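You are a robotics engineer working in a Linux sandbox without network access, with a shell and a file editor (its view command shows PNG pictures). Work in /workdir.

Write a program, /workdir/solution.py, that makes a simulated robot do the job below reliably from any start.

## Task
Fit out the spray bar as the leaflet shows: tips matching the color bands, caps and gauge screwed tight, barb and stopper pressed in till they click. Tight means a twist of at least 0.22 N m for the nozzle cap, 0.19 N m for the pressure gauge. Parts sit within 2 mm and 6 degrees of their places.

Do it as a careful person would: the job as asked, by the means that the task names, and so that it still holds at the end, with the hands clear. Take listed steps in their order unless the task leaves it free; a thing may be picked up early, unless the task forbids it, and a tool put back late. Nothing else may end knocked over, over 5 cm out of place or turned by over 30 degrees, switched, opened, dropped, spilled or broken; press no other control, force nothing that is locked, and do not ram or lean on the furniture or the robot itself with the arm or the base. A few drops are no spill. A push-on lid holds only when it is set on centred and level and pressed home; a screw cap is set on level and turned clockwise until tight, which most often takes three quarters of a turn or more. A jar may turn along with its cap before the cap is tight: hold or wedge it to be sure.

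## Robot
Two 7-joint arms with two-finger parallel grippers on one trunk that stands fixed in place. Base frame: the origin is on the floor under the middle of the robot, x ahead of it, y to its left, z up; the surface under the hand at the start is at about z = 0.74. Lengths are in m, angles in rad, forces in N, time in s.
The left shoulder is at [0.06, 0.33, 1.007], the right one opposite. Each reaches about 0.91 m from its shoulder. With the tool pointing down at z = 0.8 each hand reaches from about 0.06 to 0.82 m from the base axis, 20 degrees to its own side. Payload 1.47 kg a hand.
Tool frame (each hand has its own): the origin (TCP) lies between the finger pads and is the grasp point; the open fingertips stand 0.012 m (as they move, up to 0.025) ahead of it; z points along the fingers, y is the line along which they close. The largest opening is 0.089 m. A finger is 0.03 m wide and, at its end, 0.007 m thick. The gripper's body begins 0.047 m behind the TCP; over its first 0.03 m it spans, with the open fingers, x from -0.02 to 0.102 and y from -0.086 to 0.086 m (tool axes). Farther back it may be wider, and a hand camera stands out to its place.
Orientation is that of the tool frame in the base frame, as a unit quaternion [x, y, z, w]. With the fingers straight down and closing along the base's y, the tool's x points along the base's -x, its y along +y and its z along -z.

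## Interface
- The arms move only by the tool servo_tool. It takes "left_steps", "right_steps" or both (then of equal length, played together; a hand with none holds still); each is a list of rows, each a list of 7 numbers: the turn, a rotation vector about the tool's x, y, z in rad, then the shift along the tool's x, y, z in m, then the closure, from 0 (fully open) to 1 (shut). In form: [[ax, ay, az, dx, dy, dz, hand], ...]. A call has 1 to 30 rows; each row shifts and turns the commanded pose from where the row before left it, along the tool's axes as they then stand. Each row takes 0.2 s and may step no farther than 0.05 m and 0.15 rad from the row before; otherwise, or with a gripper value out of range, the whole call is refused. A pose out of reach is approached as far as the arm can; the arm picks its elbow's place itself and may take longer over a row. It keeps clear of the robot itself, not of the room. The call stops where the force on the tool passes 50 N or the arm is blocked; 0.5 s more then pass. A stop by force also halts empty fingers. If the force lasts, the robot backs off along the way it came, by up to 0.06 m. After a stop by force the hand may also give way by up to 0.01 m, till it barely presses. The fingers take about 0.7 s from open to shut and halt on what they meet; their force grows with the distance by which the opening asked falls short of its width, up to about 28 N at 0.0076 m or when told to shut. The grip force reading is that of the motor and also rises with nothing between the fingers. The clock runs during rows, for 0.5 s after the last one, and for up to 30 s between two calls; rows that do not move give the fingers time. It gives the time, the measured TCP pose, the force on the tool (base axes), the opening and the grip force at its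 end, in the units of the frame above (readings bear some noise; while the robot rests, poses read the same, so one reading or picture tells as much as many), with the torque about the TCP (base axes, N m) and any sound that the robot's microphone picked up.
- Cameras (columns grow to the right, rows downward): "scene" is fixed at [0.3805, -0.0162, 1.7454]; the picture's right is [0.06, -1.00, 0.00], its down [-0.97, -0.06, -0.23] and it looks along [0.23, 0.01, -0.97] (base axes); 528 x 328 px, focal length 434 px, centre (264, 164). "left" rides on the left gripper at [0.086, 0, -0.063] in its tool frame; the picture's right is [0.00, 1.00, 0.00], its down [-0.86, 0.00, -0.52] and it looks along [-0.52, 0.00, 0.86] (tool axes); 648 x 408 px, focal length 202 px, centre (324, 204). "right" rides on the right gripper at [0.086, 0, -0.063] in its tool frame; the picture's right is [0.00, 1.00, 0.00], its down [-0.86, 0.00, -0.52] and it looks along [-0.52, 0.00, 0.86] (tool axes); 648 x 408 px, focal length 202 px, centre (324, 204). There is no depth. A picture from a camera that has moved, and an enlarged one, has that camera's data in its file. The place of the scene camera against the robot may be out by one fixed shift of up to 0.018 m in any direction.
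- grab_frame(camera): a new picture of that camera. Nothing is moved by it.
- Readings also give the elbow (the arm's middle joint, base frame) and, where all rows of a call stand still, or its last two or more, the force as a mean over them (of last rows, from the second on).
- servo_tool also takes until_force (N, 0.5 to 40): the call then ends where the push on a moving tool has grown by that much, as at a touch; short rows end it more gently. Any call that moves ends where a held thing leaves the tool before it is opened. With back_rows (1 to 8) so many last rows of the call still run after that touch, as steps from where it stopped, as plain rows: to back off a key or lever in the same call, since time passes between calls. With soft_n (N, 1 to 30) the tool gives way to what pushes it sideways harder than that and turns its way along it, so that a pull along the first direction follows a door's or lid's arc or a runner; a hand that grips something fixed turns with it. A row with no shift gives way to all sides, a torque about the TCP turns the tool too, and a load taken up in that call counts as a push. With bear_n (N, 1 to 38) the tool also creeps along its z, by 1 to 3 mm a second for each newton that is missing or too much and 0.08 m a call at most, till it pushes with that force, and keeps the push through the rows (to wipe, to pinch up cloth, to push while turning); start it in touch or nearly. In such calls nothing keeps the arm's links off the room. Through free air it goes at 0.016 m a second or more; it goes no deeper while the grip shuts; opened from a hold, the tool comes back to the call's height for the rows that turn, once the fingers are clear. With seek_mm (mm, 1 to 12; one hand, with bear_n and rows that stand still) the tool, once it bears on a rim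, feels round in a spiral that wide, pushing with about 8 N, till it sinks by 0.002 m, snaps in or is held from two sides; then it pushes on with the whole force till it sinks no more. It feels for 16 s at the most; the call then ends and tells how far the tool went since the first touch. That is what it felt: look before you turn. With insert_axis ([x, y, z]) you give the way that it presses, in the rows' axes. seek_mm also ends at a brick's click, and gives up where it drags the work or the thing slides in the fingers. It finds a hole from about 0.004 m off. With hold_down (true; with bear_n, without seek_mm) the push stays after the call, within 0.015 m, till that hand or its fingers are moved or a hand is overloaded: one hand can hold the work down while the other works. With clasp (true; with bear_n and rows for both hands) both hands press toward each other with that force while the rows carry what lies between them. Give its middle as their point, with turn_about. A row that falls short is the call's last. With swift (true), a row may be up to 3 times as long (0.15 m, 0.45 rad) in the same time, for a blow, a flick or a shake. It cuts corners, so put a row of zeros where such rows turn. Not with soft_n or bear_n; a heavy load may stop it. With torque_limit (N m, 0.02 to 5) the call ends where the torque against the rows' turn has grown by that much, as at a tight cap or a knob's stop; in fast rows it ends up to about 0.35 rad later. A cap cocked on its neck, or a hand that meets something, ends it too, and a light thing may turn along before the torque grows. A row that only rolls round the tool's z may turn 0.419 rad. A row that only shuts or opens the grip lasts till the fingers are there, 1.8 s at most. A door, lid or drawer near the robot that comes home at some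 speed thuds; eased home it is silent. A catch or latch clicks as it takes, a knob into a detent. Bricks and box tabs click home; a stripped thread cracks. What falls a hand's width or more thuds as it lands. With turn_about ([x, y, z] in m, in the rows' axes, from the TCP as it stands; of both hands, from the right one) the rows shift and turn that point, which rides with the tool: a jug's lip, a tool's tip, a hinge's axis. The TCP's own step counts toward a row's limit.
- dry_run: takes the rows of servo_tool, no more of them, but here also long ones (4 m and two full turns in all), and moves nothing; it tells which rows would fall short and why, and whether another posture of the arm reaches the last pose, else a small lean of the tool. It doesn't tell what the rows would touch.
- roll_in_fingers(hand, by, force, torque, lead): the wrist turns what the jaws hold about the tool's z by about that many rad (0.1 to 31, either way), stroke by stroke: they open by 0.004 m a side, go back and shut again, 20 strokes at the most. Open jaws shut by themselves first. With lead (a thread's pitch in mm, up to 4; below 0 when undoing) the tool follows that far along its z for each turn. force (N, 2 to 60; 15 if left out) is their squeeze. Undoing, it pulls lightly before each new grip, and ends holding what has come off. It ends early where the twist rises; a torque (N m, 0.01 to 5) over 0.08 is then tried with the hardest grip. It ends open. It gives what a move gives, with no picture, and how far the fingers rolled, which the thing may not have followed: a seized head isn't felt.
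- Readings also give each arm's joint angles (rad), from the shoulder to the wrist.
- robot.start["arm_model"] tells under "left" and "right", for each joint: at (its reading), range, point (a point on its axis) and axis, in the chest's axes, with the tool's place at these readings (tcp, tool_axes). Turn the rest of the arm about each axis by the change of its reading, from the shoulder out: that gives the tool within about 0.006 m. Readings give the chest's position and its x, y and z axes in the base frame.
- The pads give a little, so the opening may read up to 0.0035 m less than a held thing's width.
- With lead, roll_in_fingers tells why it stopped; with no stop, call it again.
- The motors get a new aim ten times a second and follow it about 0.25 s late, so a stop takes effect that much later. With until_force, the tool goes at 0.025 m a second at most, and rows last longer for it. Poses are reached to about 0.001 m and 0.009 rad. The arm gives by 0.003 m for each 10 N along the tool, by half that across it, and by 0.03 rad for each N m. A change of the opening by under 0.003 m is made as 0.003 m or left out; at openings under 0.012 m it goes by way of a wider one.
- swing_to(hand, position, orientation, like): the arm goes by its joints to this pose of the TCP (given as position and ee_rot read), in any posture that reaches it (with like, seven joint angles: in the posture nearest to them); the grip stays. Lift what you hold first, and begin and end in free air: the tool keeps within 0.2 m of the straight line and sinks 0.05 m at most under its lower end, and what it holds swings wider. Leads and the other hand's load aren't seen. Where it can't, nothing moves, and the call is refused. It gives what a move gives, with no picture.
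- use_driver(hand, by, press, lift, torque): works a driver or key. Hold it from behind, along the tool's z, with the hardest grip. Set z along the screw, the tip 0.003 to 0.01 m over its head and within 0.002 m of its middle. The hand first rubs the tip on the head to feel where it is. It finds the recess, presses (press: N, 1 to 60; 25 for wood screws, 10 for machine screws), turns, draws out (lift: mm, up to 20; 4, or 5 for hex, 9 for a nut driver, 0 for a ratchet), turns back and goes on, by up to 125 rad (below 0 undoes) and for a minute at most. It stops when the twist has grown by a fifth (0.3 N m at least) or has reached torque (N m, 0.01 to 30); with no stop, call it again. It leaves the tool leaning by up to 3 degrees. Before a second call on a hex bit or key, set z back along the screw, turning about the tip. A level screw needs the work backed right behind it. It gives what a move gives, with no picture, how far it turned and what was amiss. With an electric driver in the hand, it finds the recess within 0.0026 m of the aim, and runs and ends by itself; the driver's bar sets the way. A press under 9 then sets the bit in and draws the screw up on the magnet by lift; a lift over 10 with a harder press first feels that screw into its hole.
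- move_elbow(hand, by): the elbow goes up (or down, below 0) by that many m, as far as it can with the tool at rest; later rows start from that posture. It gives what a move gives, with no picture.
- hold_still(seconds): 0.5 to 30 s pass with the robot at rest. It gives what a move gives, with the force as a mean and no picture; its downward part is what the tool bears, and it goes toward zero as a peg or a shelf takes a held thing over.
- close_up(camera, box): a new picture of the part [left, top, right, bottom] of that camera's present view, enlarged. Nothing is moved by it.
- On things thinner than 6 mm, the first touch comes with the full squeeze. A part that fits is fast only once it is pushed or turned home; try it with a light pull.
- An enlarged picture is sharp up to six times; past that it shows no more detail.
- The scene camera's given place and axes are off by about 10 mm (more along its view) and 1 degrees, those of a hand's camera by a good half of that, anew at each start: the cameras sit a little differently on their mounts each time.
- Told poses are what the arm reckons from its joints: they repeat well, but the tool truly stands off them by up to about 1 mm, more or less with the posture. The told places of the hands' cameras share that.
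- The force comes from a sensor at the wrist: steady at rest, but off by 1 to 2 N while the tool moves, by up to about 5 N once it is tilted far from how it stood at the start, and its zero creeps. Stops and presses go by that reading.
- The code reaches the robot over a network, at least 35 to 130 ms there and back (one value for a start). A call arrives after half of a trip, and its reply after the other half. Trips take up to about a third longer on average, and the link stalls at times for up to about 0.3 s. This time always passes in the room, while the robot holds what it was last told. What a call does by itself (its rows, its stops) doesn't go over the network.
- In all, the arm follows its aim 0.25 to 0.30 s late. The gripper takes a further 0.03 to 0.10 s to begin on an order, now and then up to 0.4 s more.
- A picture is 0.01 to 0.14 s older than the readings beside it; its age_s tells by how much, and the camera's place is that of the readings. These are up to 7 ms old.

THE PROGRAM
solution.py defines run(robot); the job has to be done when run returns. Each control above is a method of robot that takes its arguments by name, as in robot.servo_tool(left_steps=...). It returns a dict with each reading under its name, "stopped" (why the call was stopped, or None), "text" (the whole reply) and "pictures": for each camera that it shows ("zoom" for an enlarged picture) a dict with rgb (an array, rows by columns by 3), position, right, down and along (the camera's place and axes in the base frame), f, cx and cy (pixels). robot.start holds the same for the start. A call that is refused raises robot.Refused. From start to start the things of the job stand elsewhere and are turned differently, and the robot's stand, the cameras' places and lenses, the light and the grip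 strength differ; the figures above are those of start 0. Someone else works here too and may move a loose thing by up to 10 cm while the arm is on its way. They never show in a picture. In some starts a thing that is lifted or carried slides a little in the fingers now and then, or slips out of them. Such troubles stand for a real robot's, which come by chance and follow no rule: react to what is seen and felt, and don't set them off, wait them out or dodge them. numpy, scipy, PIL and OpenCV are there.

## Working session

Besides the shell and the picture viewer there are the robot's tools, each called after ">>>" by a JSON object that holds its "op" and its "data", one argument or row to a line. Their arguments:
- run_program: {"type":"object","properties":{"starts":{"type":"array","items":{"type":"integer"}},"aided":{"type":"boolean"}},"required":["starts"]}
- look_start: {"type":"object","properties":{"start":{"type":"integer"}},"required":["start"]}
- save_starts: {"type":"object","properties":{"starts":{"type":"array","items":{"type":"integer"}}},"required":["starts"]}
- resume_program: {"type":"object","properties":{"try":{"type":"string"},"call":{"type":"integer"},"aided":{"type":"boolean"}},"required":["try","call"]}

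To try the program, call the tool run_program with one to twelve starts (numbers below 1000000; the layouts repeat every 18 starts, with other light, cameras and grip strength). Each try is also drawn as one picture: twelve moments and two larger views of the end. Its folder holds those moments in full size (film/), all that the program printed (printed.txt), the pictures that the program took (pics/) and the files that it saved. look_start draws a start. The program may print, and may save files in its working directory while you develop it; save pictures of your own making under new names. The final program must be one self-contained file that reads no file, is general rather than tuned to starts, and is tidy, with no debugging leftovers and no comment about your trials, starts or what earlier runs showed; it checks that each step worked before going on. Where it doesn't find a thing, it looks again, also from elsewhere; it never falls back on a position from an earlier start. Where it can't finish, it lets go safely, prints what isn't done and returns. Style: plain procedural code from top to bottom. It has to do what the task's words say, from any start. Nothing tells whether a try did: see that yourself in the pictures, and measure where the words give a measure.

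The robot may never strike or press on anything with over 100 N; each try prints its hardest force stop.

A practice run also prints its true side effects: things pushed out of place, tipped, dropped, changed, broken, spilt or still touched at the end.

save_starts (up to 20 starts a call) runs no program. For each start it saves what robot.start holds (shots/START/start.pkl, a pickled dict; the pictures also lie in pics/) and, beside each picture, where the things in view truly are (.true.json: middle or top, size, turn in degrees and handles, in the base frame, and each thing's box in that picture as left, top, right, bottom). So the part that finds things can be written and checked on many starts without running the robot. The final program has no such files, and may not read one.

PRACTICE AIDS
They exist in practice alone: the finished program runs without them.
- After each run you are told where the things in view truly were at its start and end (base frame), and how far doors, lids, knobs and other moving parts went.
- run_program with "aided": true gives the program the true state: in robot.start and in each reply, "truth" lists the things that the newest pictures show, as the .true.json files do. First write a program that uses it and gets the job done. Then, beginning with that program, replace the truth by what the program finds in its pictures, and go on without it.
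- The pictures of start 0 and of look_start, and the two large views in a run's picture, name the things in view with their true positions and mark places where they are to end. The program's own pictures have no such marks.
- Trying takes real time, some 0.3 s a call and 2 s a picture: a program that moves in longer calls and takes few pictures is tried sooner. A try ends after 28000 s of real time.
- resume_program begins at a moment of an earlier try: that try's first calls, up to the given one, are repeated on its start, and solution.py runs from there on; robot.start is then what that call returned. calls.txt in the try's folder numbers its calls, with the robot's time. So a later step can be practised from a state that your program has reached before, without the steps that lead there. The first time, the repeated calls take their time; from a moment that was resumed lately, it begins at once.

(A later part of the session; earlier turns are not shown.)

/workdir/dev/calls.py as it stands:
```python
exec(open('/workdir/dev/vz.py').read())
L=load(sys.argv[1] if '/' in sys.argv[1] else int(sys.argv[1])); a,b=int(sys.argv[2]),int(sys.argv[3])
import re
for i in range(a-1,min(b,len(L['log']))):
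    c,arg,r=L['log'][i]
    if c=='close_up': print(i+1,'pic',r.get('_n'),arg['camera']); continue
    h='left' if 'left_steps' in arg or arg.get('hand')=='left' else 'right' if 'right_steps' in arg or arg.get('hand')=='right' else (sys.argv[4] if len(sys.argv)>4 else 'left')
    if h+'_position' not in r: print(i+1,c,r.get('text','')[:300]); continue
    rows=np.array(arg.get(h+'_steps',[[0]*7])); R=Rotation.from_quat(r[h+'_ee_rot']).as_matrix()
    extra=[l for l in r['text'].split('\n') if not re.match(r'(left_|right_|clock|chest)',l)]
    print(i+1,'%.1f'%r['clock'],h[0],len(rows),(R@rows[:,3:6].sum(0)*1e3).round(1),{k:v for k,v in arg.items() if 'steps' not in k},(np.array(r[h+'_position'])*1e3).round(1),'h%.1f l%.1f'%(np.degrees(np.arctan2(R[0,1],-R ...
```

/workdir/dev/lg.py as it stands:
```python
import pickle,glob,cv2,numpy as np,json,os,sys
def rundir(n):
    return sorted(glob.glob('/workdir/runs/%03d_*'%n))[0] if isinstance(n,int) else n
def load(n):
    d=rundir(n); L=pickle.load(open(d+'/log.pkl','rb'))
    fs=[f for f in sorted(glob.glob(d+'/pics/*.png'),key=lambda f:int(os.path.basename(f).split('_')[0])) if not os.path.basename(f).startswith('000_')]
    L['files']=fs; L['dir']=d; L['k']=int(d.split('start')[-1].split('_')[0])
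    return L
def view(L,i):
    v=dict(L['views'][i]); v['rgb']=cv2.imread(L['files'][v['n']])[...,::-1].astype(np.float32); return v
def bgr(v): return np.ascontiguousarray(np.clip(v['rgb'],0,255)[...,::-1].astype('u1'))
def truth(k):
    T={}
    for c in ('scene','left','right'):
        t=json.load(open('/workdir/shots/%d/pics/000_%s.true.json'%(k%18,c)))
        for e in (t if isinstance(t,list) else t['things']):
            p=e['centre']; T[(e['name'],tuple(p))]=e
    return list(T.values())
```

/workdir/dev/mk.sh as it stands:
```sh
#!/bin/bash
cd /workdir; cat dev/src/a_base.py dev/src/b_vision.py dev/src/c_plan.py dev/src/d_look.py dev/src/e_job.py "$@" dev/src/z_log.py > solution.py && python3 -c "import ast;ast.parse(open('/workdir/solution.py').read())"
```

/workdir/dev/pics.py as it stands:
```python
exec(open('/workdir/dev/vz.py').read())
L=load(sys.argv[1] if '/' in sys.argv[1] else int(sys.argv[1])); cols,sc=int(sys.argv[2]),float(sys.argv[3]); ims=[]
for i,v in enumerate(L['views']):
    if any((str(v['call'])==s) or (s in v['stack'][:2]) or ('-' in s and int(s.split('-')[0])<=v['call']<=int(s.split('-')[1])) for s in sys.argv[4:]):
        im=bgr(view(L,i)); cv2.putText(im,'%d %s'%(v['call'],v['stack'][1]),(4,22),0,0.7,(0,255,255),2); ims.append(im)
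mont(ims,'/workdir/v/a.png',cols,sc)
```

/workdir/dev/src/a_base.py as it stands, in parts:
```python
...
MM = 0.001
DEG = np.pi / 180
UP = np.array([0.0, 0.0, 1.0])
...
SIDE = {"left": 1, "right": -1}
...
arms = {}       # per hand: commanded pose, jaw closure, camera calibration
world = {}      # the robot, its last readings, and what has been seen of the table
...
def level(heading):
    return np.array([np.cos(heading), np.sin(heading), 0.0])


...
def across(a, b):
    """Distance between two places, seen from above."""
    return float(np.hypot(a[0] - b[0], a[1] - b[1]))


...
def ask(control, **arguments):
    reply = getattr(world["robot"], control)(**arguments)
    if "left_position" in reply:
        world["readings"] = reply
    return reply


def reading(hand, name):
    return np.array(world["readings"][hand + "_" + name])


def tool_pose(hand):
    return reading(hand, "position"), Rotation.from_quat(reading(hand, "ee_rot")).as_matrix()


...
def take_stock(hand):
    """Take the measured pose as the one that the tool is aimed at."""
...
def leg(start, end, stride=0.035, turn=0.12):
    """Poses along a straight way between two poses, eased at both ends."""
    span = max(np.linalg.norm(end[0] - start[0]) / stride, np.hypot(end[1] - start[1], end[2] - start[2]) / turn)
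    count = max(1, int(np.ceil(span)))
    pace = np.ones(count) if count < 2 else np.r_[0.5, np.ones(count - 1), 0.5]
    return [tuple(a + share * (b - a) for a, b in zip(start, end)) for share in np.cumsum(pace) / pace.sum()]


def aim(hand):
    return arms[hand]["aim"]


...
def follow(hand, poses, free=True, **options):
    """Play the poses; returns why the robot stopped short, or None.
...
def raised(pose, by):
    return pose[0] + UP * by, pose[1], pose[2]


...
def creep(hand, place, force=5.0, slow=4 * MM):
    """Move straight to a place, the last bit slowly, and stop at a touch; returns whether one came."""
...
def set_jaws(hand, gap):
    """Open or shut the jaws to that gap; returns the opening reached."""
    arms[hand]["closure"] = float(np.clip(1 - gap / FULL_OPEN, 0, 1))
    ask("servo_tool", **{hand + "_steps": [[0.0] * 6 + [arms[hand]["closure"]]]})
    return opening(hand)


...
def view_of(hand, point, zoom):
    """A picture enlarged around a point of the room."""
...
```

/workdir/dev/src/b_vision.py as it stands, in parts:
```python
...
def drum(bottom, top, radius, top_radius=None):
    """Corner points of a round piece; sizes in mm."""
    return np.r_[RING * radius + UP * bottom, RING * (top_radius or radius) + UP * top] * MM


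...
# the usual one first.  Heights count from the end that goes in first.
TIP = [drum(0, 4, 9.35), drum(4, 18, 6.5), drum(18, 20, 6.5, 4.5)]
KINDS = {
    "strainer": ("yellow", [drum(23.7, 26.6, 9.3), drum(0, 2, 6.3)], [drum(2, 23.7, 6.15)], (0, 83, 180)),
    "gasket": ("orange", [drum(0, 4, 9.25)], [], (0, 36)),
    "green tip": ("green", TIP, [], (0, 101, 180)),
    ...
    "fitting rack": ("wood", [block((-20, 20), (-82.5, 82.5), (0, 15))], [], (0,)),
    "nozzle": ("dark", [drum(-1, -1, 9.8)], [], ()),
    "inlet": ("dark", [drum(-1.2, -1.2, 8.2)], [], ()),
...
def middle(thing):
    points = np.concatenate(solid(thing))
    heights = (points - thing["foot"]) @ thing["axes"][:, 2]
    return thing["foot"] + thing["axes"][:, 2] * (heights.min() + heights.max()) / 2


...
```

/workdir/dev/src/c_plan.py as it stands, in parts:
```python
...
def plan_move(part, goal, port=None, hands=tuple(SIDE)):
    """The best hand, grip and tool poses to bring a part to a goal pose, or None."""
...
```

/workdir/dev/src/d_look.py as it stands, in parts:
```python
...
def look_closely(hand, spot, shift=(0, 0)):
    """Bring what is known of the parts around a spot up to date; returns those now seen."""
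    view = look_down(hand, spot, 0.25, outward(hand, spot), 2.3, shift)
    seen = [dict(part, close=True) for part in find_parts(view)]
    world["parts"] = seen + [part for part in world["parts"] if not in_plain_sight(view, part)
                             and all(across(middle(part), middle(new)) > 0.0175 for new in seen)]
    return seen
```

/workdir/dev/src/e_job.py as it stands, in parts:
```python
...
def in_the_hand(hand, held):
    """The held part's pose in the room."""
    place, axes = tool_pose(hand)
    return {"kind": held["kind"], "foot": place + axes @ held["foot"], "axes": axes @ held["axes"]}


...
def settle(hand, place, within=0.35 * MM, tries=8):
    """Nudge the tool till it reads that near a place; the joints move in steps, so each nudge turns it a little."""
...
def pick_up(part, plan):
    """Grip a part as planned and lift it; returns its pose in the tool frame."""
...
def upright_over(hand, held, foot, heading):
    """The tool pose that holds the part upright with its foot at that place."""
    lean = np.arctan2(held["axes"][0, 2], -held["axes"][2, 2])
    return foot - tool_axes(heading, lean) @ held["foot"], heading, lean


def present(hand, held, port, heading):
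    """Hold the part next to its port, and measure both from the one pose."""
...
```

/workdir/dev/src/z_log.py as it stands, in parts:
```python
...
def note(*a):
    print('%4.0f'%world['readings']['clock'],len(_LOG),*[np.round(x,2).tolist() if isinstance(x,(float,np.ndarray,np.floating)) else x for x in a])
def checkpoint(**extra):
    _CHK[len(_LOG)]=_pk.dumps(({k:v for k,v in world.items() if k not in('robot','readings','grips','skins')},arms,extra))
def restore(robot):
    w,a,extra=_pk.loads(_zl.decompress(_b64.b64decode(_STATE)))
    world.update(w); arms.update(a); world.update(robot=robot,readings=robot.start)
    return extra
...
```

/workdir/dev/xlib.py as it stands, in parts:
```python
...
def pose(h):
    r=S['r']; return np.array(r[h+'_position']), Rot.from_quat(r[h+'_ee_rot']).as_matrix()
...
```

```bash
cd /workdir; tail -2 runs/012_start0/calls.txt; cat > dev/xl.py <<'E'

def fetch(kind,port):
    goal=dict(kind=kind,foot=port['foot'],axes=np.eye(3))
    part=min([p for p in world['parts'] if p['kind']==kind],key=lambda p:across(p['foot'],port['foot'])+0.1*(p['foot'][2]<0.754 and kind=='gasket'))
    plan=plan_move(part,goal,port)
    part=min([p for p in look_closely(plan['hand'],middle(part)) if p['kind']==kind],key=lambda p:across(p['foot'],part['foot']))
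    plan=plan_move(part,goal,port); g=plan['grip']
    note('PLAN',kind,part['foot']*1000,plan['hand'],plan['cost'],np.degrees([plan['pick'][1],plan['pick'][2],plan['put'][1],plan['put'][2]]),np.degrees(plan['stroke']),g['lowest']*1e3,g['ahead']*1e3)
    return plan,pick_up(part,plan)
def extra():
    import re
    return ' '.join(l for l in world['readings']['text'].split('\n') if not re.match(r'(left_|right_|clock|chest|left j|right j)',l))[:200]
def spin(hand,centre,by,step,**o):
    place,axes=tool_pose(hand); n=int(np.ceil(abs(by)/step))
    row=[*(axes.T@UP*by/n),0,0,0,arms[hand]['closure']]
    if 'bear_n' in o: o['insert_axis']=(axes.T@-UP).tolist()
    r=ask('servo_tool',**{hand+'_steps':[row]*n},turn_about=((centre-place)@axes).tolist(),**o)
    take_stock(hand); return r['stopped']
E
cat > dev/x3.py <<'E'

def run(robot):
    restore(robot); hand='right'; world['at work']='right'
    for h in SIDE: take_stock(h)
    port=world['ports'][2]
    set_jaws(hand,0.02)
    s=aim(hand); up=(s[0]+UP*0.03,s[1],s[2]); follow(hand,leg(s,up,0.008)+leg(up,(up[0]-level(s[1])*0.04,s[1],s[2]),0.02))
    view_of(hand,port['foot'],6)
    world['parts'].append(dict(kind='cap',foot=np.array([0.66,0.033,0.74]),axes=np.eye(3)))
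    world['parts']=[p for p in world['parts'] if p['kind']!='cap' or p['foot'][0]<0.6]+[dict(kind='barb',foot=np.array([0.66,0.033,0.71]),axes=np.eye(3))]
    plan,held0=fetch('cap',port); hand=plan['hand']
    held,seen=present(hand,held0,port,plan['stroke'][0])
    over=upright_over(hand,held,port['foot']+UP*0.022,aim(hand)[1])
    mid=(np.r_[aim(hand)[0][:2],over[0][2]],*over[1:])
    follow(hand,leg(aim(hand),mid,0.01)+leg(mid,over,0.01)); settle(hand,over[0])
    t=creep(hand,upright_over(hand,held,port['foot']-UP*0.016,over[1])[0],4,0.02)
    say=lambda tag,s=None: note(tag,(in_the_hand(hand,held0)['foot']-port['foot'])/MM,np.degrees(aim(hand)[1]),reading(hand,'wrist_force'),reading(hand,'wrist_torque'),extra())
    say('touch'); view_of(hand,port['foot'],4)
    checkpoint(plan=plan,held=held,held0=held0)
    follow(hand,[aim(hand)]*8,bear_n=6,insert_axis=(tool_pose(hand)[1].T@-UP).tolist()); say('bear')
    for stroke in range(8):
        centre=np.r_[port['foot'][:2],in_the_hand(hand,held)['foot'][2]+0.008]
        h0=aim(hand)[1]
        for k in range(3):
            s=spin(hand,centre,-(plan['stroke'][0]-plan['stroke'][1])/3,0.1,bear_n=5,torque_limit=0.15); say('turn')
            if s: break
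        if s: break
        set_jaws(hand,0.042); spin(hand,centre,h0-aim(hand)[1],0.14); note('shut',set_jaws(hand,0))
    checkpoint(plan=plan,held=held,held0=held0)
    ask('hold_still',seconds=1); say('still')
    view_of(hand,port['foot'],4)
E
python3 - <<'E'
p='/workdir/dev/src/b_vision.py'; s=open(p).read()
s=s.replace('drum(0, 4, 9.35)','drum(0, 4, 9.2)').replace('drum(23.7, 26.6, 9.3)','drum(23.7, 26.6, 9.15)').replace('[drum(0, 4, 9.25)]','[drum(0, 4, 9.15)]').replace('drum(-1, -1, 9.8)','drum(-1, -1, 9.55)')
open(p,'w').write(s)
E
dev/mk.sh dev/state.py dev/xl.py dev/x3.py
```

```text
178 265.7 s servo_tool
179 265.8 s close_up
```

>>> {"op": "resume_program", "data": {
  "try": "012_start0",
  "call": 179
}}

```text
start 0: the program ran to its end; ended at 348 s after 43 calls; force stops 0; side effects: bar cap is still touched; picture: runs/013_start0/film.png
truly, at the start (base frame, m): tip strainer middle [0.646, 0.282, 0.753], turned 162.0 degrees; tip gasket middle [0.59, 0.32, 0.757], turned -90.0 degrees; green spray tip middle [0.619, 0.116, 0.75], turned -31.0 degrees; tip strainer middle [0.475, 0.124, 0.753], turned 178.0 degrees; tip gasket middle [0.59, 0.27, 0.757], turned -90.0 degrees; yellow spray tip middle [0.655, -0.155, 0.75], turned -9.0 degrees; tip strainer middle [0.589, -0.012, 0.753], turned 110.0 degrees; tip gasket middle [0.59, 0.22, 0.757], turned -90.0 degrees; blue spray tip middle [0.609, -0.277, 0.75], turned -86.0 degrees; tip strainer middle [0.393, 0.159, 0.753], turned 21.0 degrees; tip gasket middle [0.59, 0.17, 0.757], turned -90.0 degrees; red spray tip middle [0.551, 0.058, 0.75], turned 166.0 degrees; nozzle cap middle [0.575, -0.066, 0.749], turned -137.0 degrees; nozzle cap middle [0.66, 0.033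, 0.749], turned -124.0 degrees; nozzle cap middle [0.74, -0.181, 0.749], turned -105.0 degrees; nozzle cap middle [0.414, -0.31, 0.749], turned 156.0 degrees
truly, at the end (base frame, m): tip strainer middle [0.646, 0.282, 0.753], turned 162.0 degrees; tip gasket middle [0.59, 0.32, 0.757], turned -90.0 degrees; green spray tip middle [0.7, 0.09, 0.827], turned -44.0 degrees; tip strainer middle [0.475, 0.124, 0.753], turned 178.0 degrees; tip gasket middle [0.59, 0.27, 0.757], turned -90.0 degrees; yellow spray tip middle [0.655, -0.155, 0.75], turned -9.0 degrees; tip gasket middle [0.59, 0.22, 0.757], turned -90.0 degrees; blue spray tip middle [0.609, -0.277, 0.75], turned -86.0 degrees; tip strainer middle [0.393, 0.159, 0.753], turned 21.0 degrees; red spray tip middle [0.551, 0.058, 0.75], turned 166.0 degrees; nozzle cap middle [0.7, 0.09, 0.816], turned -76.0 degrees; nozzle cap middle [0.66, 0.033, 0.749], turned -124.0 degrees; nozzle cap middle [0.74, -0.181, 0.749], turned -105.0 degrees; flush stopper middle [0.349, -0.138, 0.752], turned -61.0 degrees; pressure gauge middle [0.459, 0.013, 0.762], turned -105.0 degrees; spray bar leaflet middle [0.898, 0.109, 0.873], turned -71.0 degrees
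 273 5 PLAN cap [572.88, -67.09, 740.0] right 1.1 [30.0, 30.0, 30.0, 30.0] [90.0, -20.0] 1.4 0.0
 279 8 hover cap [0.61, 1.89, 0.0] 0.85
 284 10 down False [0.52, -0.4, -0.6] [0.0, -0.2, 0.2]
 286 12 shut 32.7 27.4 [-0.2, 0.0, 0.2]
 294 16 held cap [-0.42, 0.04, 1.66] 1.91 0.75 32.7
 294 17 port nozzle [0.54, 0.09, 0.0] 0.66 [0.12, -0.01, 5.9]
 304 20 touch [0.68, -0.33, -9.64] 90.01 [0.9, -0.9, 0.2] [0.04, 0.01, -0.02] stopped in row 24 (right hand): the force on the tool changed by as much as was asked; the commanded pose now lies on the row's line, as far along as the tool got
 306 22 bear [0.6, -0.33, -9.74] 89.94 [-0.5, -3.2, 5.6] [0.04, 0.11, 0.0] 
 308 23 turn [0.41, 0.07, -9.84] 53.68 [0.4, -1.5, 4.0] [0.0, 0.1, 0.04] 
 310 24 turn [1.09, -0.19, -10.14] 17.0 [0.5, -1.2, 3.9] [-0.06, -0.14, 0.08] 
 312 25 turn [1.61, -1.29, -9.93] -19.58 [2.8, -0.8, 4.3] [0.06, -0.14, 0.08] 
 318 28 shut 0.03
 320 29 turn [1.97, 1.79, -14.42] 53.19 [1.8, 0.0, 4.4] [-0.05, -0.29, 0.07] 
 322 30 turn [2.96, 0.21, -14.92] 16.52 [2.4, 0.6, 4.2] [-0.11, -0.13, 0.06] 
 325 31 turn [3.46, -1.97, -14.82] -20.28 [8.8, 2.3, 4.1] [-0.07, 0.01, 0.07] 
 332 34 shut 0.03
 334 35 turn [2.54, 2.63, -20.01] 52.99 [4.3, 1.1, 4.6] [-0.08, 0.0, 0.05] 
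 336 36 turn [3.81, 0.58, -20.3] 16.35 [6.1, 0.9, 4.4] [-0.08, -0.01, 0.05] 
 338 37 turn [4.04, -2.44, -20.2] -20.34 [11.3, 2.8, 4.6] [-0.25, -0.07, 0.08] 
 344 40 shut 0.03
 346 41 turn [2.2, 3.11, -25.4] 59.1 [2.3, 0.0, -0.1] [0.0, -0.08, -0.15] stopped in row 7 (right hand): the torque grew by the amount asked; the commanded pose is now the measured one
 348 42 still [2.16, 3.13, -25.4] 59.1 [-1.8, -1.8, 0.1] [0.2, -0.25, -0.1]
```

```bash
cd /workdir; python3 dev/calls.py 13 18 43 | sed 's/right joints allow.*of: //' | cut -c1-250; python3 dev/pics.py 13 3 0.9 1-43
```

```text
18 297.1 r 8 [ 0.2 32.3 11.6] {} [698.2  89.8 873.9] h90.1 l32.0 F [-0.1, -0.2, 0.3] Tz -0.01 w32.7 28.2 [4.538, -1.745]
19 297.9 r 1 [-0.1 -0.3 -0.2] {} [698.1  89.4 873.5] h90.0 l32.0 F [-0.1, -0.1, -0.2] Tz 0.0 w32.7 27.7 [4.538, -1.745]
20 303.5 r 24 [  0.1   0.1 -38. ] {'until_force': 4} [698.6  88.4 840.1] h90.0 l32.5 F [0.9, -0.9, 0.2] Tz -0.02 w32.7 27.7 [4.538, -1.745] stopped in row 24 (right hand): the force on the tool changed by as much as was asked; the commanded pose now 
21 pic 5 right
22 305.9 r 8 [0. 0. 0.] {'bear_n': 6, 'insert_axis': [-0.5366871524377667, -0.004471625304633298, 0.8437694619831748]} [698.7  88.4 840. ] h89.9 l32.5 F [-0.5, -3.2, 5.6] Tz 0.0 w32.7 27.8 [4.538, -1.745]
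23 307.9 r 7 [0. 0. 0.] {'turn_about': [-0.01067037158103085, -0.0006093553912292244, 0.02097411836086484], 'bear_n': 5, 'torque_limit': 0.15, 'insert_axis': [-0.5366913044261858, 0.001754213817838135, 0.8437768463801318]} [697.3  89.1 839.9] h53.7 l
24 309.9 r 7 [0. 0. 0.] {'turn_about': [-0.011131959903957581, -0.00029308168266274664, 0.020565509613144], 'bear_n': 5, 'torque_limit': 0.15, 'insert_axis': [-0.5385992347229926, 0.0009250601188962315, 0.8425615755655981]} [697.2  89.9 839.6] h17.0 
25 312.0 r 7 [0. 0. 0.] {'turn_about': [-0.011547715016918206, -0.0004979776248818264, 0.019943902433798812], 'bear_n': 5, 'torque_limit': 0.15, 'insert_axis': [-0.5394336470847129, -0.0011343062626909123, 0.8420273473837936]} [697.8  90.3 839.8] h-1
26 313.4 r 1 [0. 0. 0.] {} [697.7  90.3 839.7] h-19.6 l32.7 F [0.0, -0.4, 0.2] Tz 0.03 w41.9 0.0 [2.269, -4.363]
27 316.9 r 14 [0. 0. 0.] {'turn_about': [-0.012319484024938486, -0.000650809946029344, 0.019563576576876945]} [696.7  91.4 835.7] h89.8 l33.1 F [0.3, -0.2, 0.1] Tz 0.04 w41.9 0.0 [4.538, -1.745]
28 318.5 r 1 [0. 0. 0.] {} [698.3  90.1 835.6] h89.8 l32.9 F [4.3, 1.2, 0.0] Tz -0.01 w33.7 28.2 [4.538, -1.745]
29 320.5 r 7 [0. 0. 0.] {'turn_about': [-0.012263740999522587, -0.000535951339673356, 0.019937582624993382], 'bear_n': 5, 'torque_limit': 0.15, 'insert_axis': [-0.5438598772365522, -0.012206331409299165, 0.8390872656677425]} [698.3  90.9 835.3] h53.2
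30 322.5 r 7 [0. 0. 0.] {'turn_about': [-0.01290866859493084, -0.0004036167965540089, 0.019162400815071787], 'bear_n': 5, 'torque_limit': 0.15, 'insert_axis': [-0.5461607559052599, -0.015248544066131742, 0.8375415873930434]} [698.7  90.7 834.8] h16.5
31 324.6 r 7 [0. 0. 0.] {'turn_about': [-0.012875102052839257, -0.000517113342488724, 0.01858502257821741], 'bear_n': 5, 'torque_limit': 0.15, 'insert_axis': [-0.546090875073288, -0.016680640571816216, 0.8375598560054108]} [699.6  89.8 834.9] h-20.3 
32 326.5 r 1 [0. 0. 0.] {} [699.6  89.9 834.8] h-20.2 l33.0 F [-0.1, -0.3, 0.3] Tz 0.03 w41.6 0.1 [2.269, -4.363]
33 329.9 r 14 [0. 0. 0.] {'turn_about': [-0.013743829639455982, -0.0005609262735785269, 0.01802149483533898]} [695.3  92.3 830.3] h89.9 l33.0 F [-0.1, -0.3, 0.0] Tz 0.01 w41.6 0.1 [4.538, -1.92]
34 331.5 r 1 [0. 0. 0.] {} [698.6  91.2 829.8] h89.5 l33.0 F [10.2, 3.4, 0.0] Tz 0.05 w33.7 27.4 [4.538, -1.92]
35 333.5 r 7 [0. 0. 0.] {'turn_about': [-0.0132151186590276, -0.0007597230133458054, 0.01931685451371559], 'bear_n': 5, 'torque_limit': 0.15, 'insert_axis': [-0.5450295437958028, -0.009238060007398408, 0.8383659431519379]} [698.9  91.6 829.7] h53.0 l
36 335.6 r 7 [0. 0. 0.] {'turn_about': [-0.01385331007678321, -0.00037326877152255017, 0.018778948873640993], 'bear_n': 5, 'torque_limit': 0.15, 'insert_axis': [-0.549075647047067, -0.011392025582092541, 0.8356950134905565]} [699.4  90.9 829.4] h16.3
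37 337.9 r 7 [0. 0. 0.] {'turn_about': [-0.013822649240424555, -0.000432367542321675, 0.018434234118580504], 'bear_n': 5, 'torque_limit': 0.15, 'insert_axis': [-0.5514919027268032, -0.0125663364872413, 0.8340855881826876]} [699.9  89.5 829.5] h-20.3 
38 339.4 r 1 [0. 0. 0.] {} [699.9  89.4 829.3] h-20.3 l33.6 F [-0.3, -0.3, 0.5] Tz 0.04 w41.6 0.0 [2.269, -4.363]
39 342.8 r 14 [0. 0. 0.] {'turn_about': [-0.014463989766649778, -0.0008733784526171182, 0.01787799564177216]} [694.   93.5 824. ] h89.9 l33.5 F [1.2, -1.1, -0.3] Tz -0.03 w41.9 0.9 [4.538, -1.92]
40 344.4 r 1 [0. 0. 0.] {} [698.4  91.4 824.4] h89.4 l33.5 F [10.5, 0.0, 0.0] Tz 0.02 w32.7 27.5 [4.538, -1.92]
41 346.5 r 7 [0. 0. 0.] {'turn_about': [-0.013517942572338735, -0.000651239340945288, 0.01909166907155088], 'bear_n': 5, 'torque_limit': 0.15, 'insert_axis': [-0.5513695649346557, -0.013271959109640241, 0.8341555358355901]} [698.6  91.8 824.3] h59.1 
42 348.1 l 1 [0. 0. 0.] {'seconds': 1} [ 420.   499.9 1000. ] h20.0 l9.9 F [-0.5, 0.1, -0.1] Tz 0.0 w88.8 0.1 
43 pic 6 right
```

View /workdir/v/a.png

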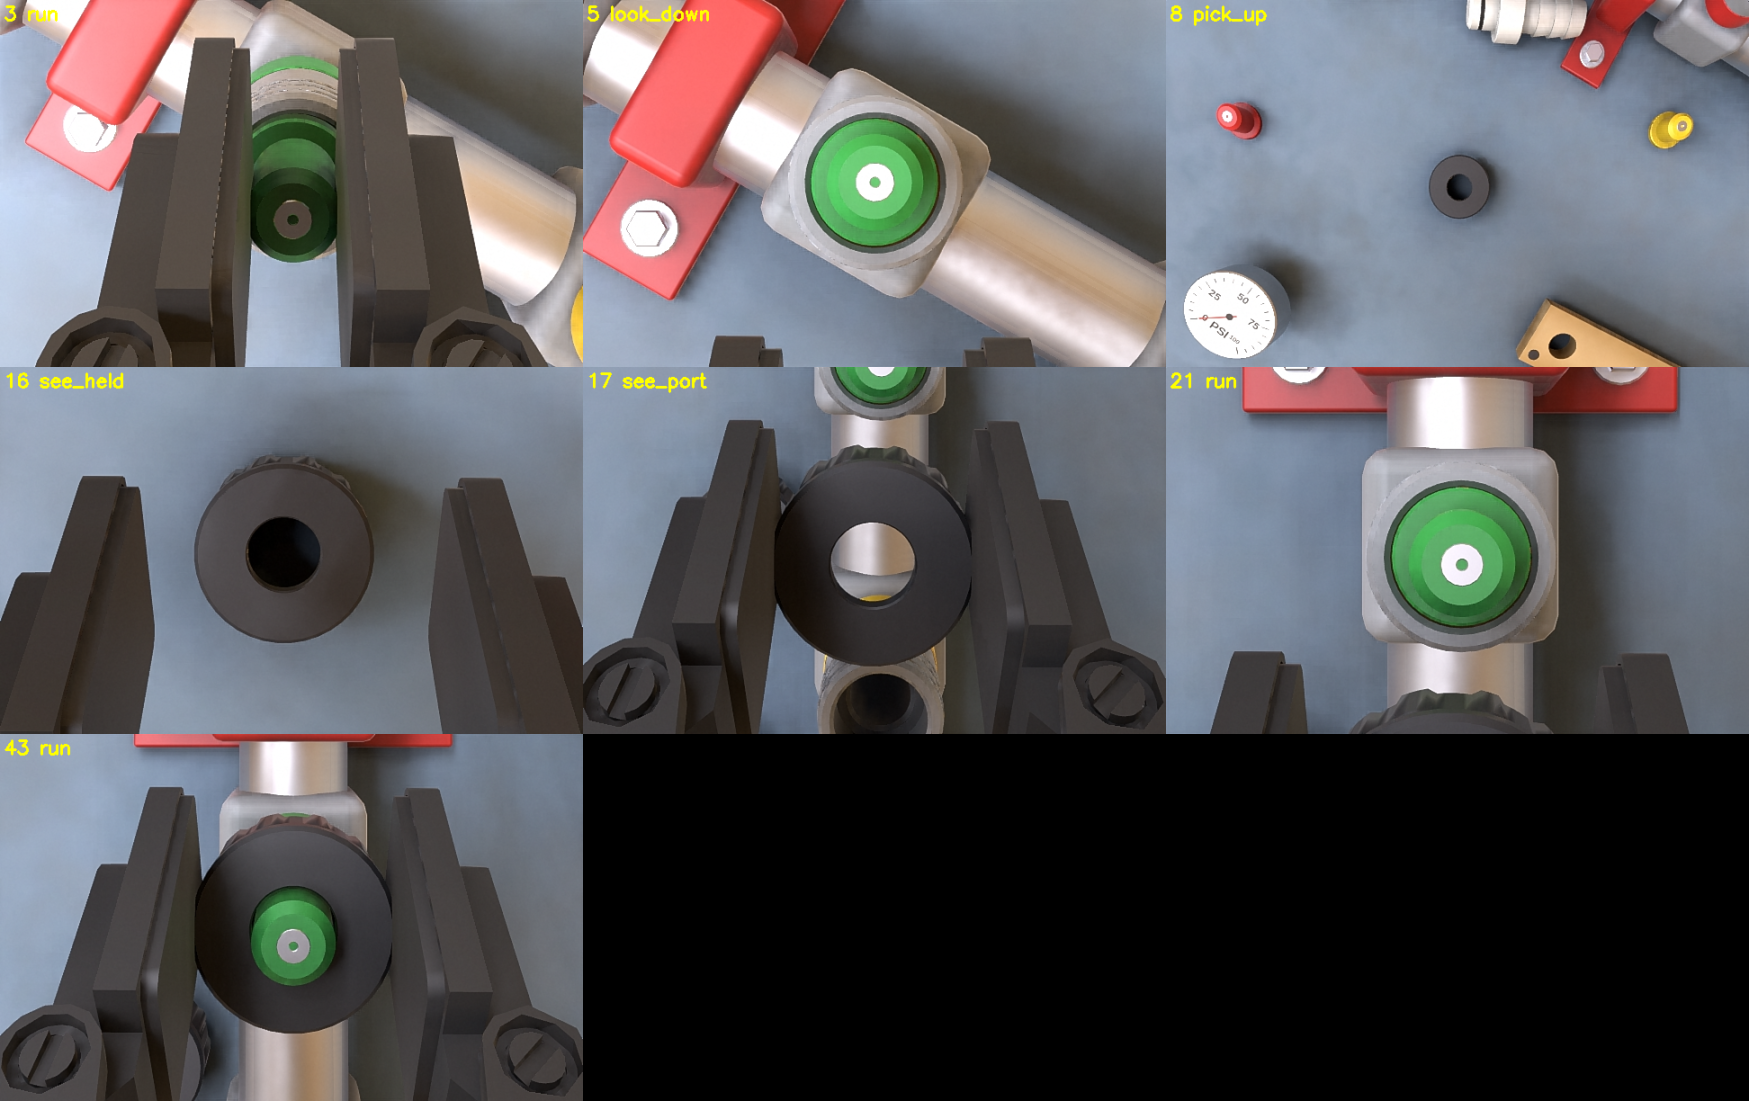

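```bash
cd /workdir; ls runs/013_start0/pics | head -3; tail -1 runs/013_start0/calls.txt; head -2 runs/013_start0/calls.txt
python3 - <<'E'
p='/workdir/dev/lg.py'; s=open(p).read()
s=s.replace("    L['files']=fs;","    n=sum(len(r['_pics']) for c,a,r in L['log']); fs=fs[len(fs)-n:] if n else fs\n    L['files']=fs;")
open(p,'w').write(s)
E
cat > dev/mkstate.py <<'E'
# usage: mkstate.py RUN [own call number]  -> dev/state.py, prints the call to resume from
import sys; sys.path.insert(0,'/workdir/dev')
from lg import *; import base64,zlib
L=load(sys.argv[1] if '/' in sys.argv[1] else int(sys.argv[1])); total=len(open(L['dir']+'/calls.txt').read().strip().split('\n')); off=total-sum('REFUSED' not in r['text'][:8] for c,a,r in L['log'])
if len(sys.argv)<3:
    print('offset',off,[(k,pickle.loads(v)[2].get('tag','')) for k,v in L['chk'].items()]); sys.exit()
k=int(sys.argv[2]); open('/workdir/dev/state.py','w').write('\n_STATE=%r\n'%base64.b64encode(zlib.compress(L['chk'][k])))
print('resume',os.path.basename(L['dir']),'call',off+k-sum('REFUSED' in r['text'][:8] for c,a,r in L['log'][:k]))
E
python3 dev/mkstate.py 13; python3 dev/mkstate.py 13 21
cat > dev/x4.py <<'E'

def orbit(pose,centre,by):
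    turn=Rotation.from_rotvec(UP*by).as_matrix()
    return centre+turn@(pose[0]-centre),pose[1]+by,pose[2]
def run(robot):
    e=restore(robot); plan,held,held0=e['plan'],e['held'],e['held0']; hand=plan['hand']; port=world['ports'][2]
    take_stock(hand); start=aim(hand)
    centre=in_the_hand(hand,held)['foot']
    def say(tag):
        F,T=reading(hand,'wrist_force'),reading(hand,'wrist_torque'); p=tool_pose(hand)
        note(tag,(p[0]-start[0])/MM,np.degrees(np.arctan2(p[1][0,1],-p[1][1,1])),F,T[2],(T+np.cross(p[0]-centre,F))[2],extra()[:60])
    span=plan['stroke'][0]-plan['stroke'][1]
    for stroke in range(6):
        low=raised(start,-0.0025 if stroke==0 else 0)
        follow(hand,[low],free=False); say('start')
        s=follow(hand,[raised(orbit(low,centre,-a),-a*0.00024) for a in np.linspace(0,span,20)[1:]],free=False,torque_limit=0.15); say('turn')
        if s: break
        set_jaws(hand,0.042); start=raised(start,-span*0.00024)
        follow(hand,[orbit(start,centre,-a) for a in np.linspace(span,0,15)]); say('back'); set_jaws(hand,0)
    checkpoint(plan=plan,held=held,held0=held0)
    for k in range(30):
        p=orbit(aim(hand),centre,-1.5*DEG)
        follow(hand,[p]*3,free=False); say('step')
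    print(world['readings']['text'][-700:])
E
dev/mk.sh dev/state.py dev/xl.py dev/x4.py
```

```text
212_zoom.json
212_zoom.png
216_zoom.json
222 348.2 s close_up
1 6.6 s servo_tool
2 8.9 s servo_tool
offset 179 [(21, ''), (41, '')]
resume 013_start0 call 200
```

>>> {"op": "resume_program", "data": {
  "try": "013_start0",
  "call": 200
}}

```text
start 0: the program ran to its end; ended at 380 s after 47 calls; force stops 0; side effects: bar cap is still touched; picture: runs/014_start0/film.png
truly, at the start (base frame, m): tip strainer middle [0.646, 0.282, 0.753], turned 162.0 degrees; tip gasket middle [0.59, 0.32, 0.757], turned -90.0 degrees; green spray tip middle [0.619, 0.116, 0.75], turned -31.0 degrees; tip strainer middle [0.475, 0.124, 0.753], turned 178.0 degrees; tip gasket middle [0.59, 0.27, 0.757], turned -90.0 degrees; yellow spray tip middle [0.655, -0.155, 0.75], turned -9.0 degrees; tip strainer middle [0.589, -0.012, 0.753], turned 110.0 degrees; tip gasket middle [0.59, 0.22, 0.757], turned -90.0 degrees; blue spray tip middle [0.609, -0.277, 0.75], turned -86.0 degrees; tip strainer middle [0.393, 0.159, 0.753], turned 21.0 degrees; tip gasket middle [0.59, 0.17, 0.757], turned -90.0 degrees; red spray tip middle [0.551, 0.058, 0.75], turned 166.0 degrees; nozzle cap middle [0.575, -0.066, 0.749], turned -137.0 degrees; nozzle cap middle [0.66, 0.033, 0.749], turned -124.0 degrees; nozzle cap middle [0.74, -0.181, 0.749], turned -105.0 degrees; nozzle cap middle [0.414, -0.31, 0.749], turned 156.0 degrees
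truly, at the end (base frame, m): tip strainer middle [0.646, 0.282, 0.753], turned 162.0 degrees; tip gasket middle [0.59, 0.32, 0.757], turned -90.0 degrees; green spray tip middle [0.7, 0.09, 0.827], turned -53.0 degrees; tip strainer middle [0.475, 0.124, 0.753], turned 178.0 degrees; tip gasket middle [0.59, 0.27, 0.757], turned -90.0 degrees; yellow spray tip middle [0.655, -0.155, 0.75], turned -9.0 degrees; tip gasket middle [0.59, 0.22, 0.757], turned -90.0 degrees; blue spray tip middle [0.609, -0.277, 0.75], turned -86.0 degrees; tip strainer middle [0.393, 0.159, 0.753], turned 21.0 degrees; red spray tip middle [0.551, 0.058, 0.75], turned 166.0 degrees; nozzle cap middle [0.7, 0.09, 0.816], turned -85.0 degrees; nozzle cap middle [0.66, 0.033, 0.749], turned -124.0 degrees; nozzle cap middle [0.74, -0.181, 0.749], turned -105.0 degrees; nozzle cap middle [0.414, -0.31, 0.749], turned 156.0 degrees; hose barb middle [0.664, -0.058, 0.752], turned 15.0 degrees; flush stopper middle [0.349, -0.138, 0.752], turned -61.0 degrees
 20 step [-1.1, 1.1, 1.18] 56.09 [0.4, -0.5, 0.1] 0.32 0.32 
 346 21 step [-0.9, 1.2, 1.18] 54.96 [1.3, -0.6, 0.1] 0.37 0.37 
 348 22 step [-0.9, 1.2, 1.18] 53.48 [0.9, -1.0, 0.0] 0.4 0.4 
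 349 23 step [-0.9, 1.3, 1.18] 52.19 [0.7, -0.5, 0.0] 0.46 0.46 
 350 24 step [-0.9, 1.5, 1.18] 50.81 [2.1, -1.0, 0.0] 0.47 0.47 
 351 25 step [-0.6, 1.7, 1.18] 48.86 [0.7, -0.4, 0.0] 0.45 0.45 
 353 26 step [-0.7, 1.6, 1.18] 47.68 [1.7, 1.1, 0.2] 0.42 0.42 
 354 27 step [-0.7, 1.6, 1.18] 46.13 [0.6, -0.6, 0.1] 0.5 0.5 
 355 28 step [-0.5, 1.8, 1.08] 44.76 [1.0, 1.4, 0.1] 0.54 0.54 
 357 29 step [-0.5, 1.8, 1.08] 43.22 [0.5, 1.6, 0.2] 0.5 0.5 
 358 30 step [-0.3, 2.0, 1.08] 41.59 [1.3, 2.6, 0.1] 0.5 0.5 
 359 31 step [-0.1, 2.1, 1.08] 40.19 [1.8, 2.6, -0.1] 0.52 0.52 
 360 32 step [-0.2, 2.1, 1.08] 38.5 [3.1, 3.4, 0.3] 0.32 0.32 
 362 33 step [-0.5, 1.8, 1.08] 37.03 [-0.8, 1.4, 0.3] 0.43 0.43 
 363 34 step [-0.7, 1.6, 1.08] 35.41 [-0.3, 1.9, 0.2] 0.32 0.32 
 364 35 step [-0.7, 1.7, 1.08] 33.8 [-0.5, -0.2, 0.0] 0.32 0.32 
 365 36 step [-0.5, 1.8, 1.08] 32.1 [0.3, -0.5, 0.2] 0.33 0.33 
 367 37 step [-0.8, 1.6, 1.08] 30.67 [-1.2, 1.2, 0.1] 0.27 0.27 
 369 38 step [-0.5, 1.7, 1.08] 29.45 [-2.2, 1.3, 0.3] 0.3 0.3 
 370 39 step [-1.0, 1.4, 1.08] 27.37 [-3.0, 1.7, 0.3] 0.17 0.17 
 371 40 step [-1.0, 1.4, 1.08] 26.16 [-2.9, 1.5, 0.6] 0.16 0.16 
 372 41 step [-0.8, 1.4, 1.08] 24.49 [-2.4, 1.6, 0.5] 0.19 0.19 
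 374 42 step [-1.4, 1.6, 0.98] 23.07 [-2.8, 1.5, 1.3] 0.24 0.24 
 375 43 step [-1.6, 1.5, 0.98] 21.99 [-2.8, 0.9, 0.7] 0.48 0.48 
 376 44 step [-1.4, 1.6, 0.98] 20.77 [-3.4, 0.6, 0.2] 0.53 0.53 
 377 45 step [-1.1, 1.7, 0.98] 19.44 [-1.5, 1.0, 0.6] 0.63 0.63 
 379 46 step [-0.6, 1.6, 1.08] 17.63 [-2.6, 1.4, 0.4] 0.57 0.57 
 380 47 step [-0.8, 1.5, 1.08] 16.35 [-1.8, 1.2, 0.4] 0.57 0.57 
.05, -0.01]
left_gripper_width: 0.0888
left_grasp_force: 0.1
left_joint angles: [0.059, -0.438, -0.45, 2.374, -0.211, 1.002, 0.077]
left_elbow: [-0.02, 0.3579, 1.2919]
right_position: [0.6979, 0.0898, 0.8399]
right_ee_rot: [0.951, 0.135, 0.274, -0.045]
right_wrist_force: [-1.8, 1.2, 0.4]
right_mean force: [-1.06, 1.66, 0.44]
right_wrist_torque: [0.14, 0.03, 0.57]
right_gripper_width: 0.0333
right_grasp_force: 28.5
right_joint angles: [1.068, 0.979, -0.642, 1.351, 0.614, 0.452, 0.037]
right_elbow: [0.2161, -0.1109, 1.135]
right joints allow a turn about the tool's z of: [3.142, -4.014]
chest position: [0.0, -0.0001, 1.007]
chest axes: [[1.0, 0.0, 0.0], [0.0, 1.0, -0.0001], [0.0, 0.0001, 1.0]]
```

```bash
cd /workdir; head -20 runs/014_start0/printed.txt | cut -c1-200; grep -i -c "crack" runs/014_start0/printed.txt; python3 dev/calls.py 14 1 18 | sed 's/right joints allow.*of: //' | cut -c1-170
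```

```text
 304 1 start [0.1, 0.0, 0.0] 90.0 [1.4, -2.1, 2.6] 0.02 0.02 
 309 2 turn [-0.9, 1.8, -0.3] -19.76 [5.0, -1.1, 2.6] 0.05 0.05 
 314 4 back [-1.1, 1.0, 0.26] 90.17 [0.1, -0.4, -0.2] 0.02 0.02 
 316 6 start [0.2, 0.7, 0.56] 90.0 [3.8, 0.9, 0.1] 0.03 0.03 
 320 7 turn [-0.7, 1.8, 0.26] -19.99 [8.6, 1.2, 0.6] 0.07 0.07 
 326 9 back [-0.9, 1.9, 1.52] 89.95 [0.3, -0.3, 0.2] 0.03 0.03 
 327 11 start [0.1, 0.8, 0.32] 89.93 [3.0, 1.1, -0.2] 0.0 0.0 
 332 12 turn [-0.5, 1.5, -0.08] -20.0 [6.9, 0.7, 0.4] 0.06 0.06 
 337 14 back [-1.9, 0.6, 0.78] 89.8 [0.2, -0.1, -0.1] 0.03 0.03 
 340 16 start [0.2, 0.9, 0.98] 89.6 [3.2, 0.8, 0.2] -0.01 -0.01 
 342 17 turn [-0.9, 1.1, 1.18] 60.33 [0.0, 0.0, 0.8] -0.1 -0.1 stopped in row 7 (right hand): the torque grew by the amount
 343 18 step [-1.0, 1.0, 1.18] 59.23 [0.4, 0.0, 0.0] 0.23 0.23 
 344 19 step [-1.0, 1.1, 1.18] 57.61 [0.7, -0.1, 0.0] 0.27 0.27 
 345 20 step [-1.1, 1.1, 1.18] 56.09 [0.4, -0.5, 0.1] 0.32 0.32 
 346 21 step [-0.9, 1.2, 1.18] 54.96 [1.3, -0.6, 0.1] 0.37 0.37 
 348 22 step [-0.9, 1.2, 1.18] 53.48 [0.9, -1.0, 0.0] 0.4 0.4 
 349 23 step [-0.9, 1.3, 1.18] 52.19 [0.7, -0.5, 0.0] 0.46 0.46 
 350 24 step [-0.9, 1.5, 1.18] 50.81 [2.1, -1.0, 0.0] 0.47 0.47 
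 351 25 step [-0.6, 1.7, 1.18] 48.86 [0.7, -0.4, 0.0] 0.45 0.45 
 353 26 step [-0.7, 1.6, 1.18] 47.68 [1.7, 1.1, 0.2] 0.42 0.42 
0
1 304.5 r 1 [-0.   0.  -2.5] {} [698.8  88.3 840.2] h90.0 l32.5 F [1.4, -2.1, 2.6] Tz 0.02 w32.7 27.7 [4.538, -1.745]
2 308.9 r 19 [ 1.5  2.6 -0.5] {'torque_limit': 0.15} [697.8  90.1 839.9] h-19.8 l32.7 F [5.0, -1.1, 2.6] Tz 0.05 w32.7 27.4 [2.269, -4.363]
3 310.4 r 1 [0. 0. 0.] {} [697.7  90.1 839.7] h-19.8 l32.7 F [-0.2, -0.2, 0.2] Tz 0.02 w41.9 0.1 [2.269, -4.363]
4 314.1 r 15 [ 3.  -0.1  2.5] {} [697.6  89.3 840. ] h90.2 l32.2 F [0.1, -0.4, -0.2] Tz 0.02 w41.9 0.1 [4.538, -1.745]
5 315.1 r 1 [0. 0. 0.] {} [698.9  89.  840.3] h89.9 l32.1 F [2.7, -0.6, -0.1] Tz 0.02 w33.7 27.8 [4.538, -1.745]
6 316.0 r 1 [ 0.5 -0.4 -0.1] {} [698.9  89.  840.3] h90.0 l32.2 F [3.8, 0.9, 0.1] Tz 0.03 w33.7 27.8 [4.538, -1.745]
7 320.4 r 19 [ 1.5  2.6 -0.5] {'torque_limit': 0.15} [698.   90.1 840. ] h-20.0 l32.9 F [8.6, 1.2, 0.6] Tz 0.07 w33.7 27.7 [2.269, -4.363]
8 321.9 r 1 [0. 0. 0.] {} [698.   90.2 840. ] h-20.0 l33.0 F [-0.4, -0.3, 0.5] Tz 0.03 w41.9 0.1 [2.269, -4.363]
9 325.5 r 15 [ 3.  -0.2  0. ] {} [697.8  90.2 840.8] h90.0 l32.4 F [0.3, -0.3, 0.2] Tz 0.03 w41.9 0.0 [4.538, -1.745]
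10 326.5 r 1 [0. 0. 0.] {} [698.8  89.1 839.6] h89.9 l32.3 F [4.2, 0.8, -0.1] Tz 0.01 w34.0 28.4 [4.538, -1.745]
11 327.4 r 1 [ 0.4 -0.8 -0.6] {} [698.8  89.1 839.6] h89.9 l32.3 F [3.0, 1.1, -0.2] Tz 0.0 w34.0 28.0 [4.538, -1.745]
12 331.8 r 19 [ 1.5  2.6 -0.5] {'torque_limit': 0.15} [698.2  89.8 839.2] h-20.0 l32.8 F [6.9, 0.7, 0.4] Tz 0.06 w34.0 27.5 [2.269, -4.363]
13 333.3 r 1 [0. 0. 0.] {} [698.2  89.8 839.2] h-20.0 l32.8 F [-0.2, -0.3, 0.3] Tz 0.03 w41.9 0.1 [2.269, -4.363]
14 337.1 r 15 [ 3.  -0.2  0. ] {} [696.8  88.9 839.6] h89.8 l32.4 F [0.2, -0.1, -0.1] Tz 0.03 w41.9 0.0 [4.538, -1.745]
15 338.7 r 1 [0. 0. 0.] {} [698.9  89.1 839.8] h89.6 l32.5 F [5.1, 1.5, 0.0] Tz -0.02 w32.7 28.0 [4.538, -1.745]
16 339.5 r 1 [ 0.8 -0.2 -0.3] {} [698.9  89.2 839.8] h89.6 l32.5 F [3.2, 0.8, 0.2] Tz -0.01 w32.7 27.8 [4.538, -1.745]
17 341.5 r 19 [-2.3  1.9 -0.5] {'torque_limit': 0.15} [697.8  89.4 840. ] h60.3 l32.3 F [0.0, 0.0, 0.8] Tz -0.1 w32.7 27.2 [4.189, -2.793] stopped in row 7 (right hand): 
18 342.7 r 3 [-0.  0.  0.] {} [697.7  89.3 840. ] h59.2 l32.5 F [0.4, 0.0, 0.0] Tz 0.23 w32.7 28.0 [4.189, -2.967]
```

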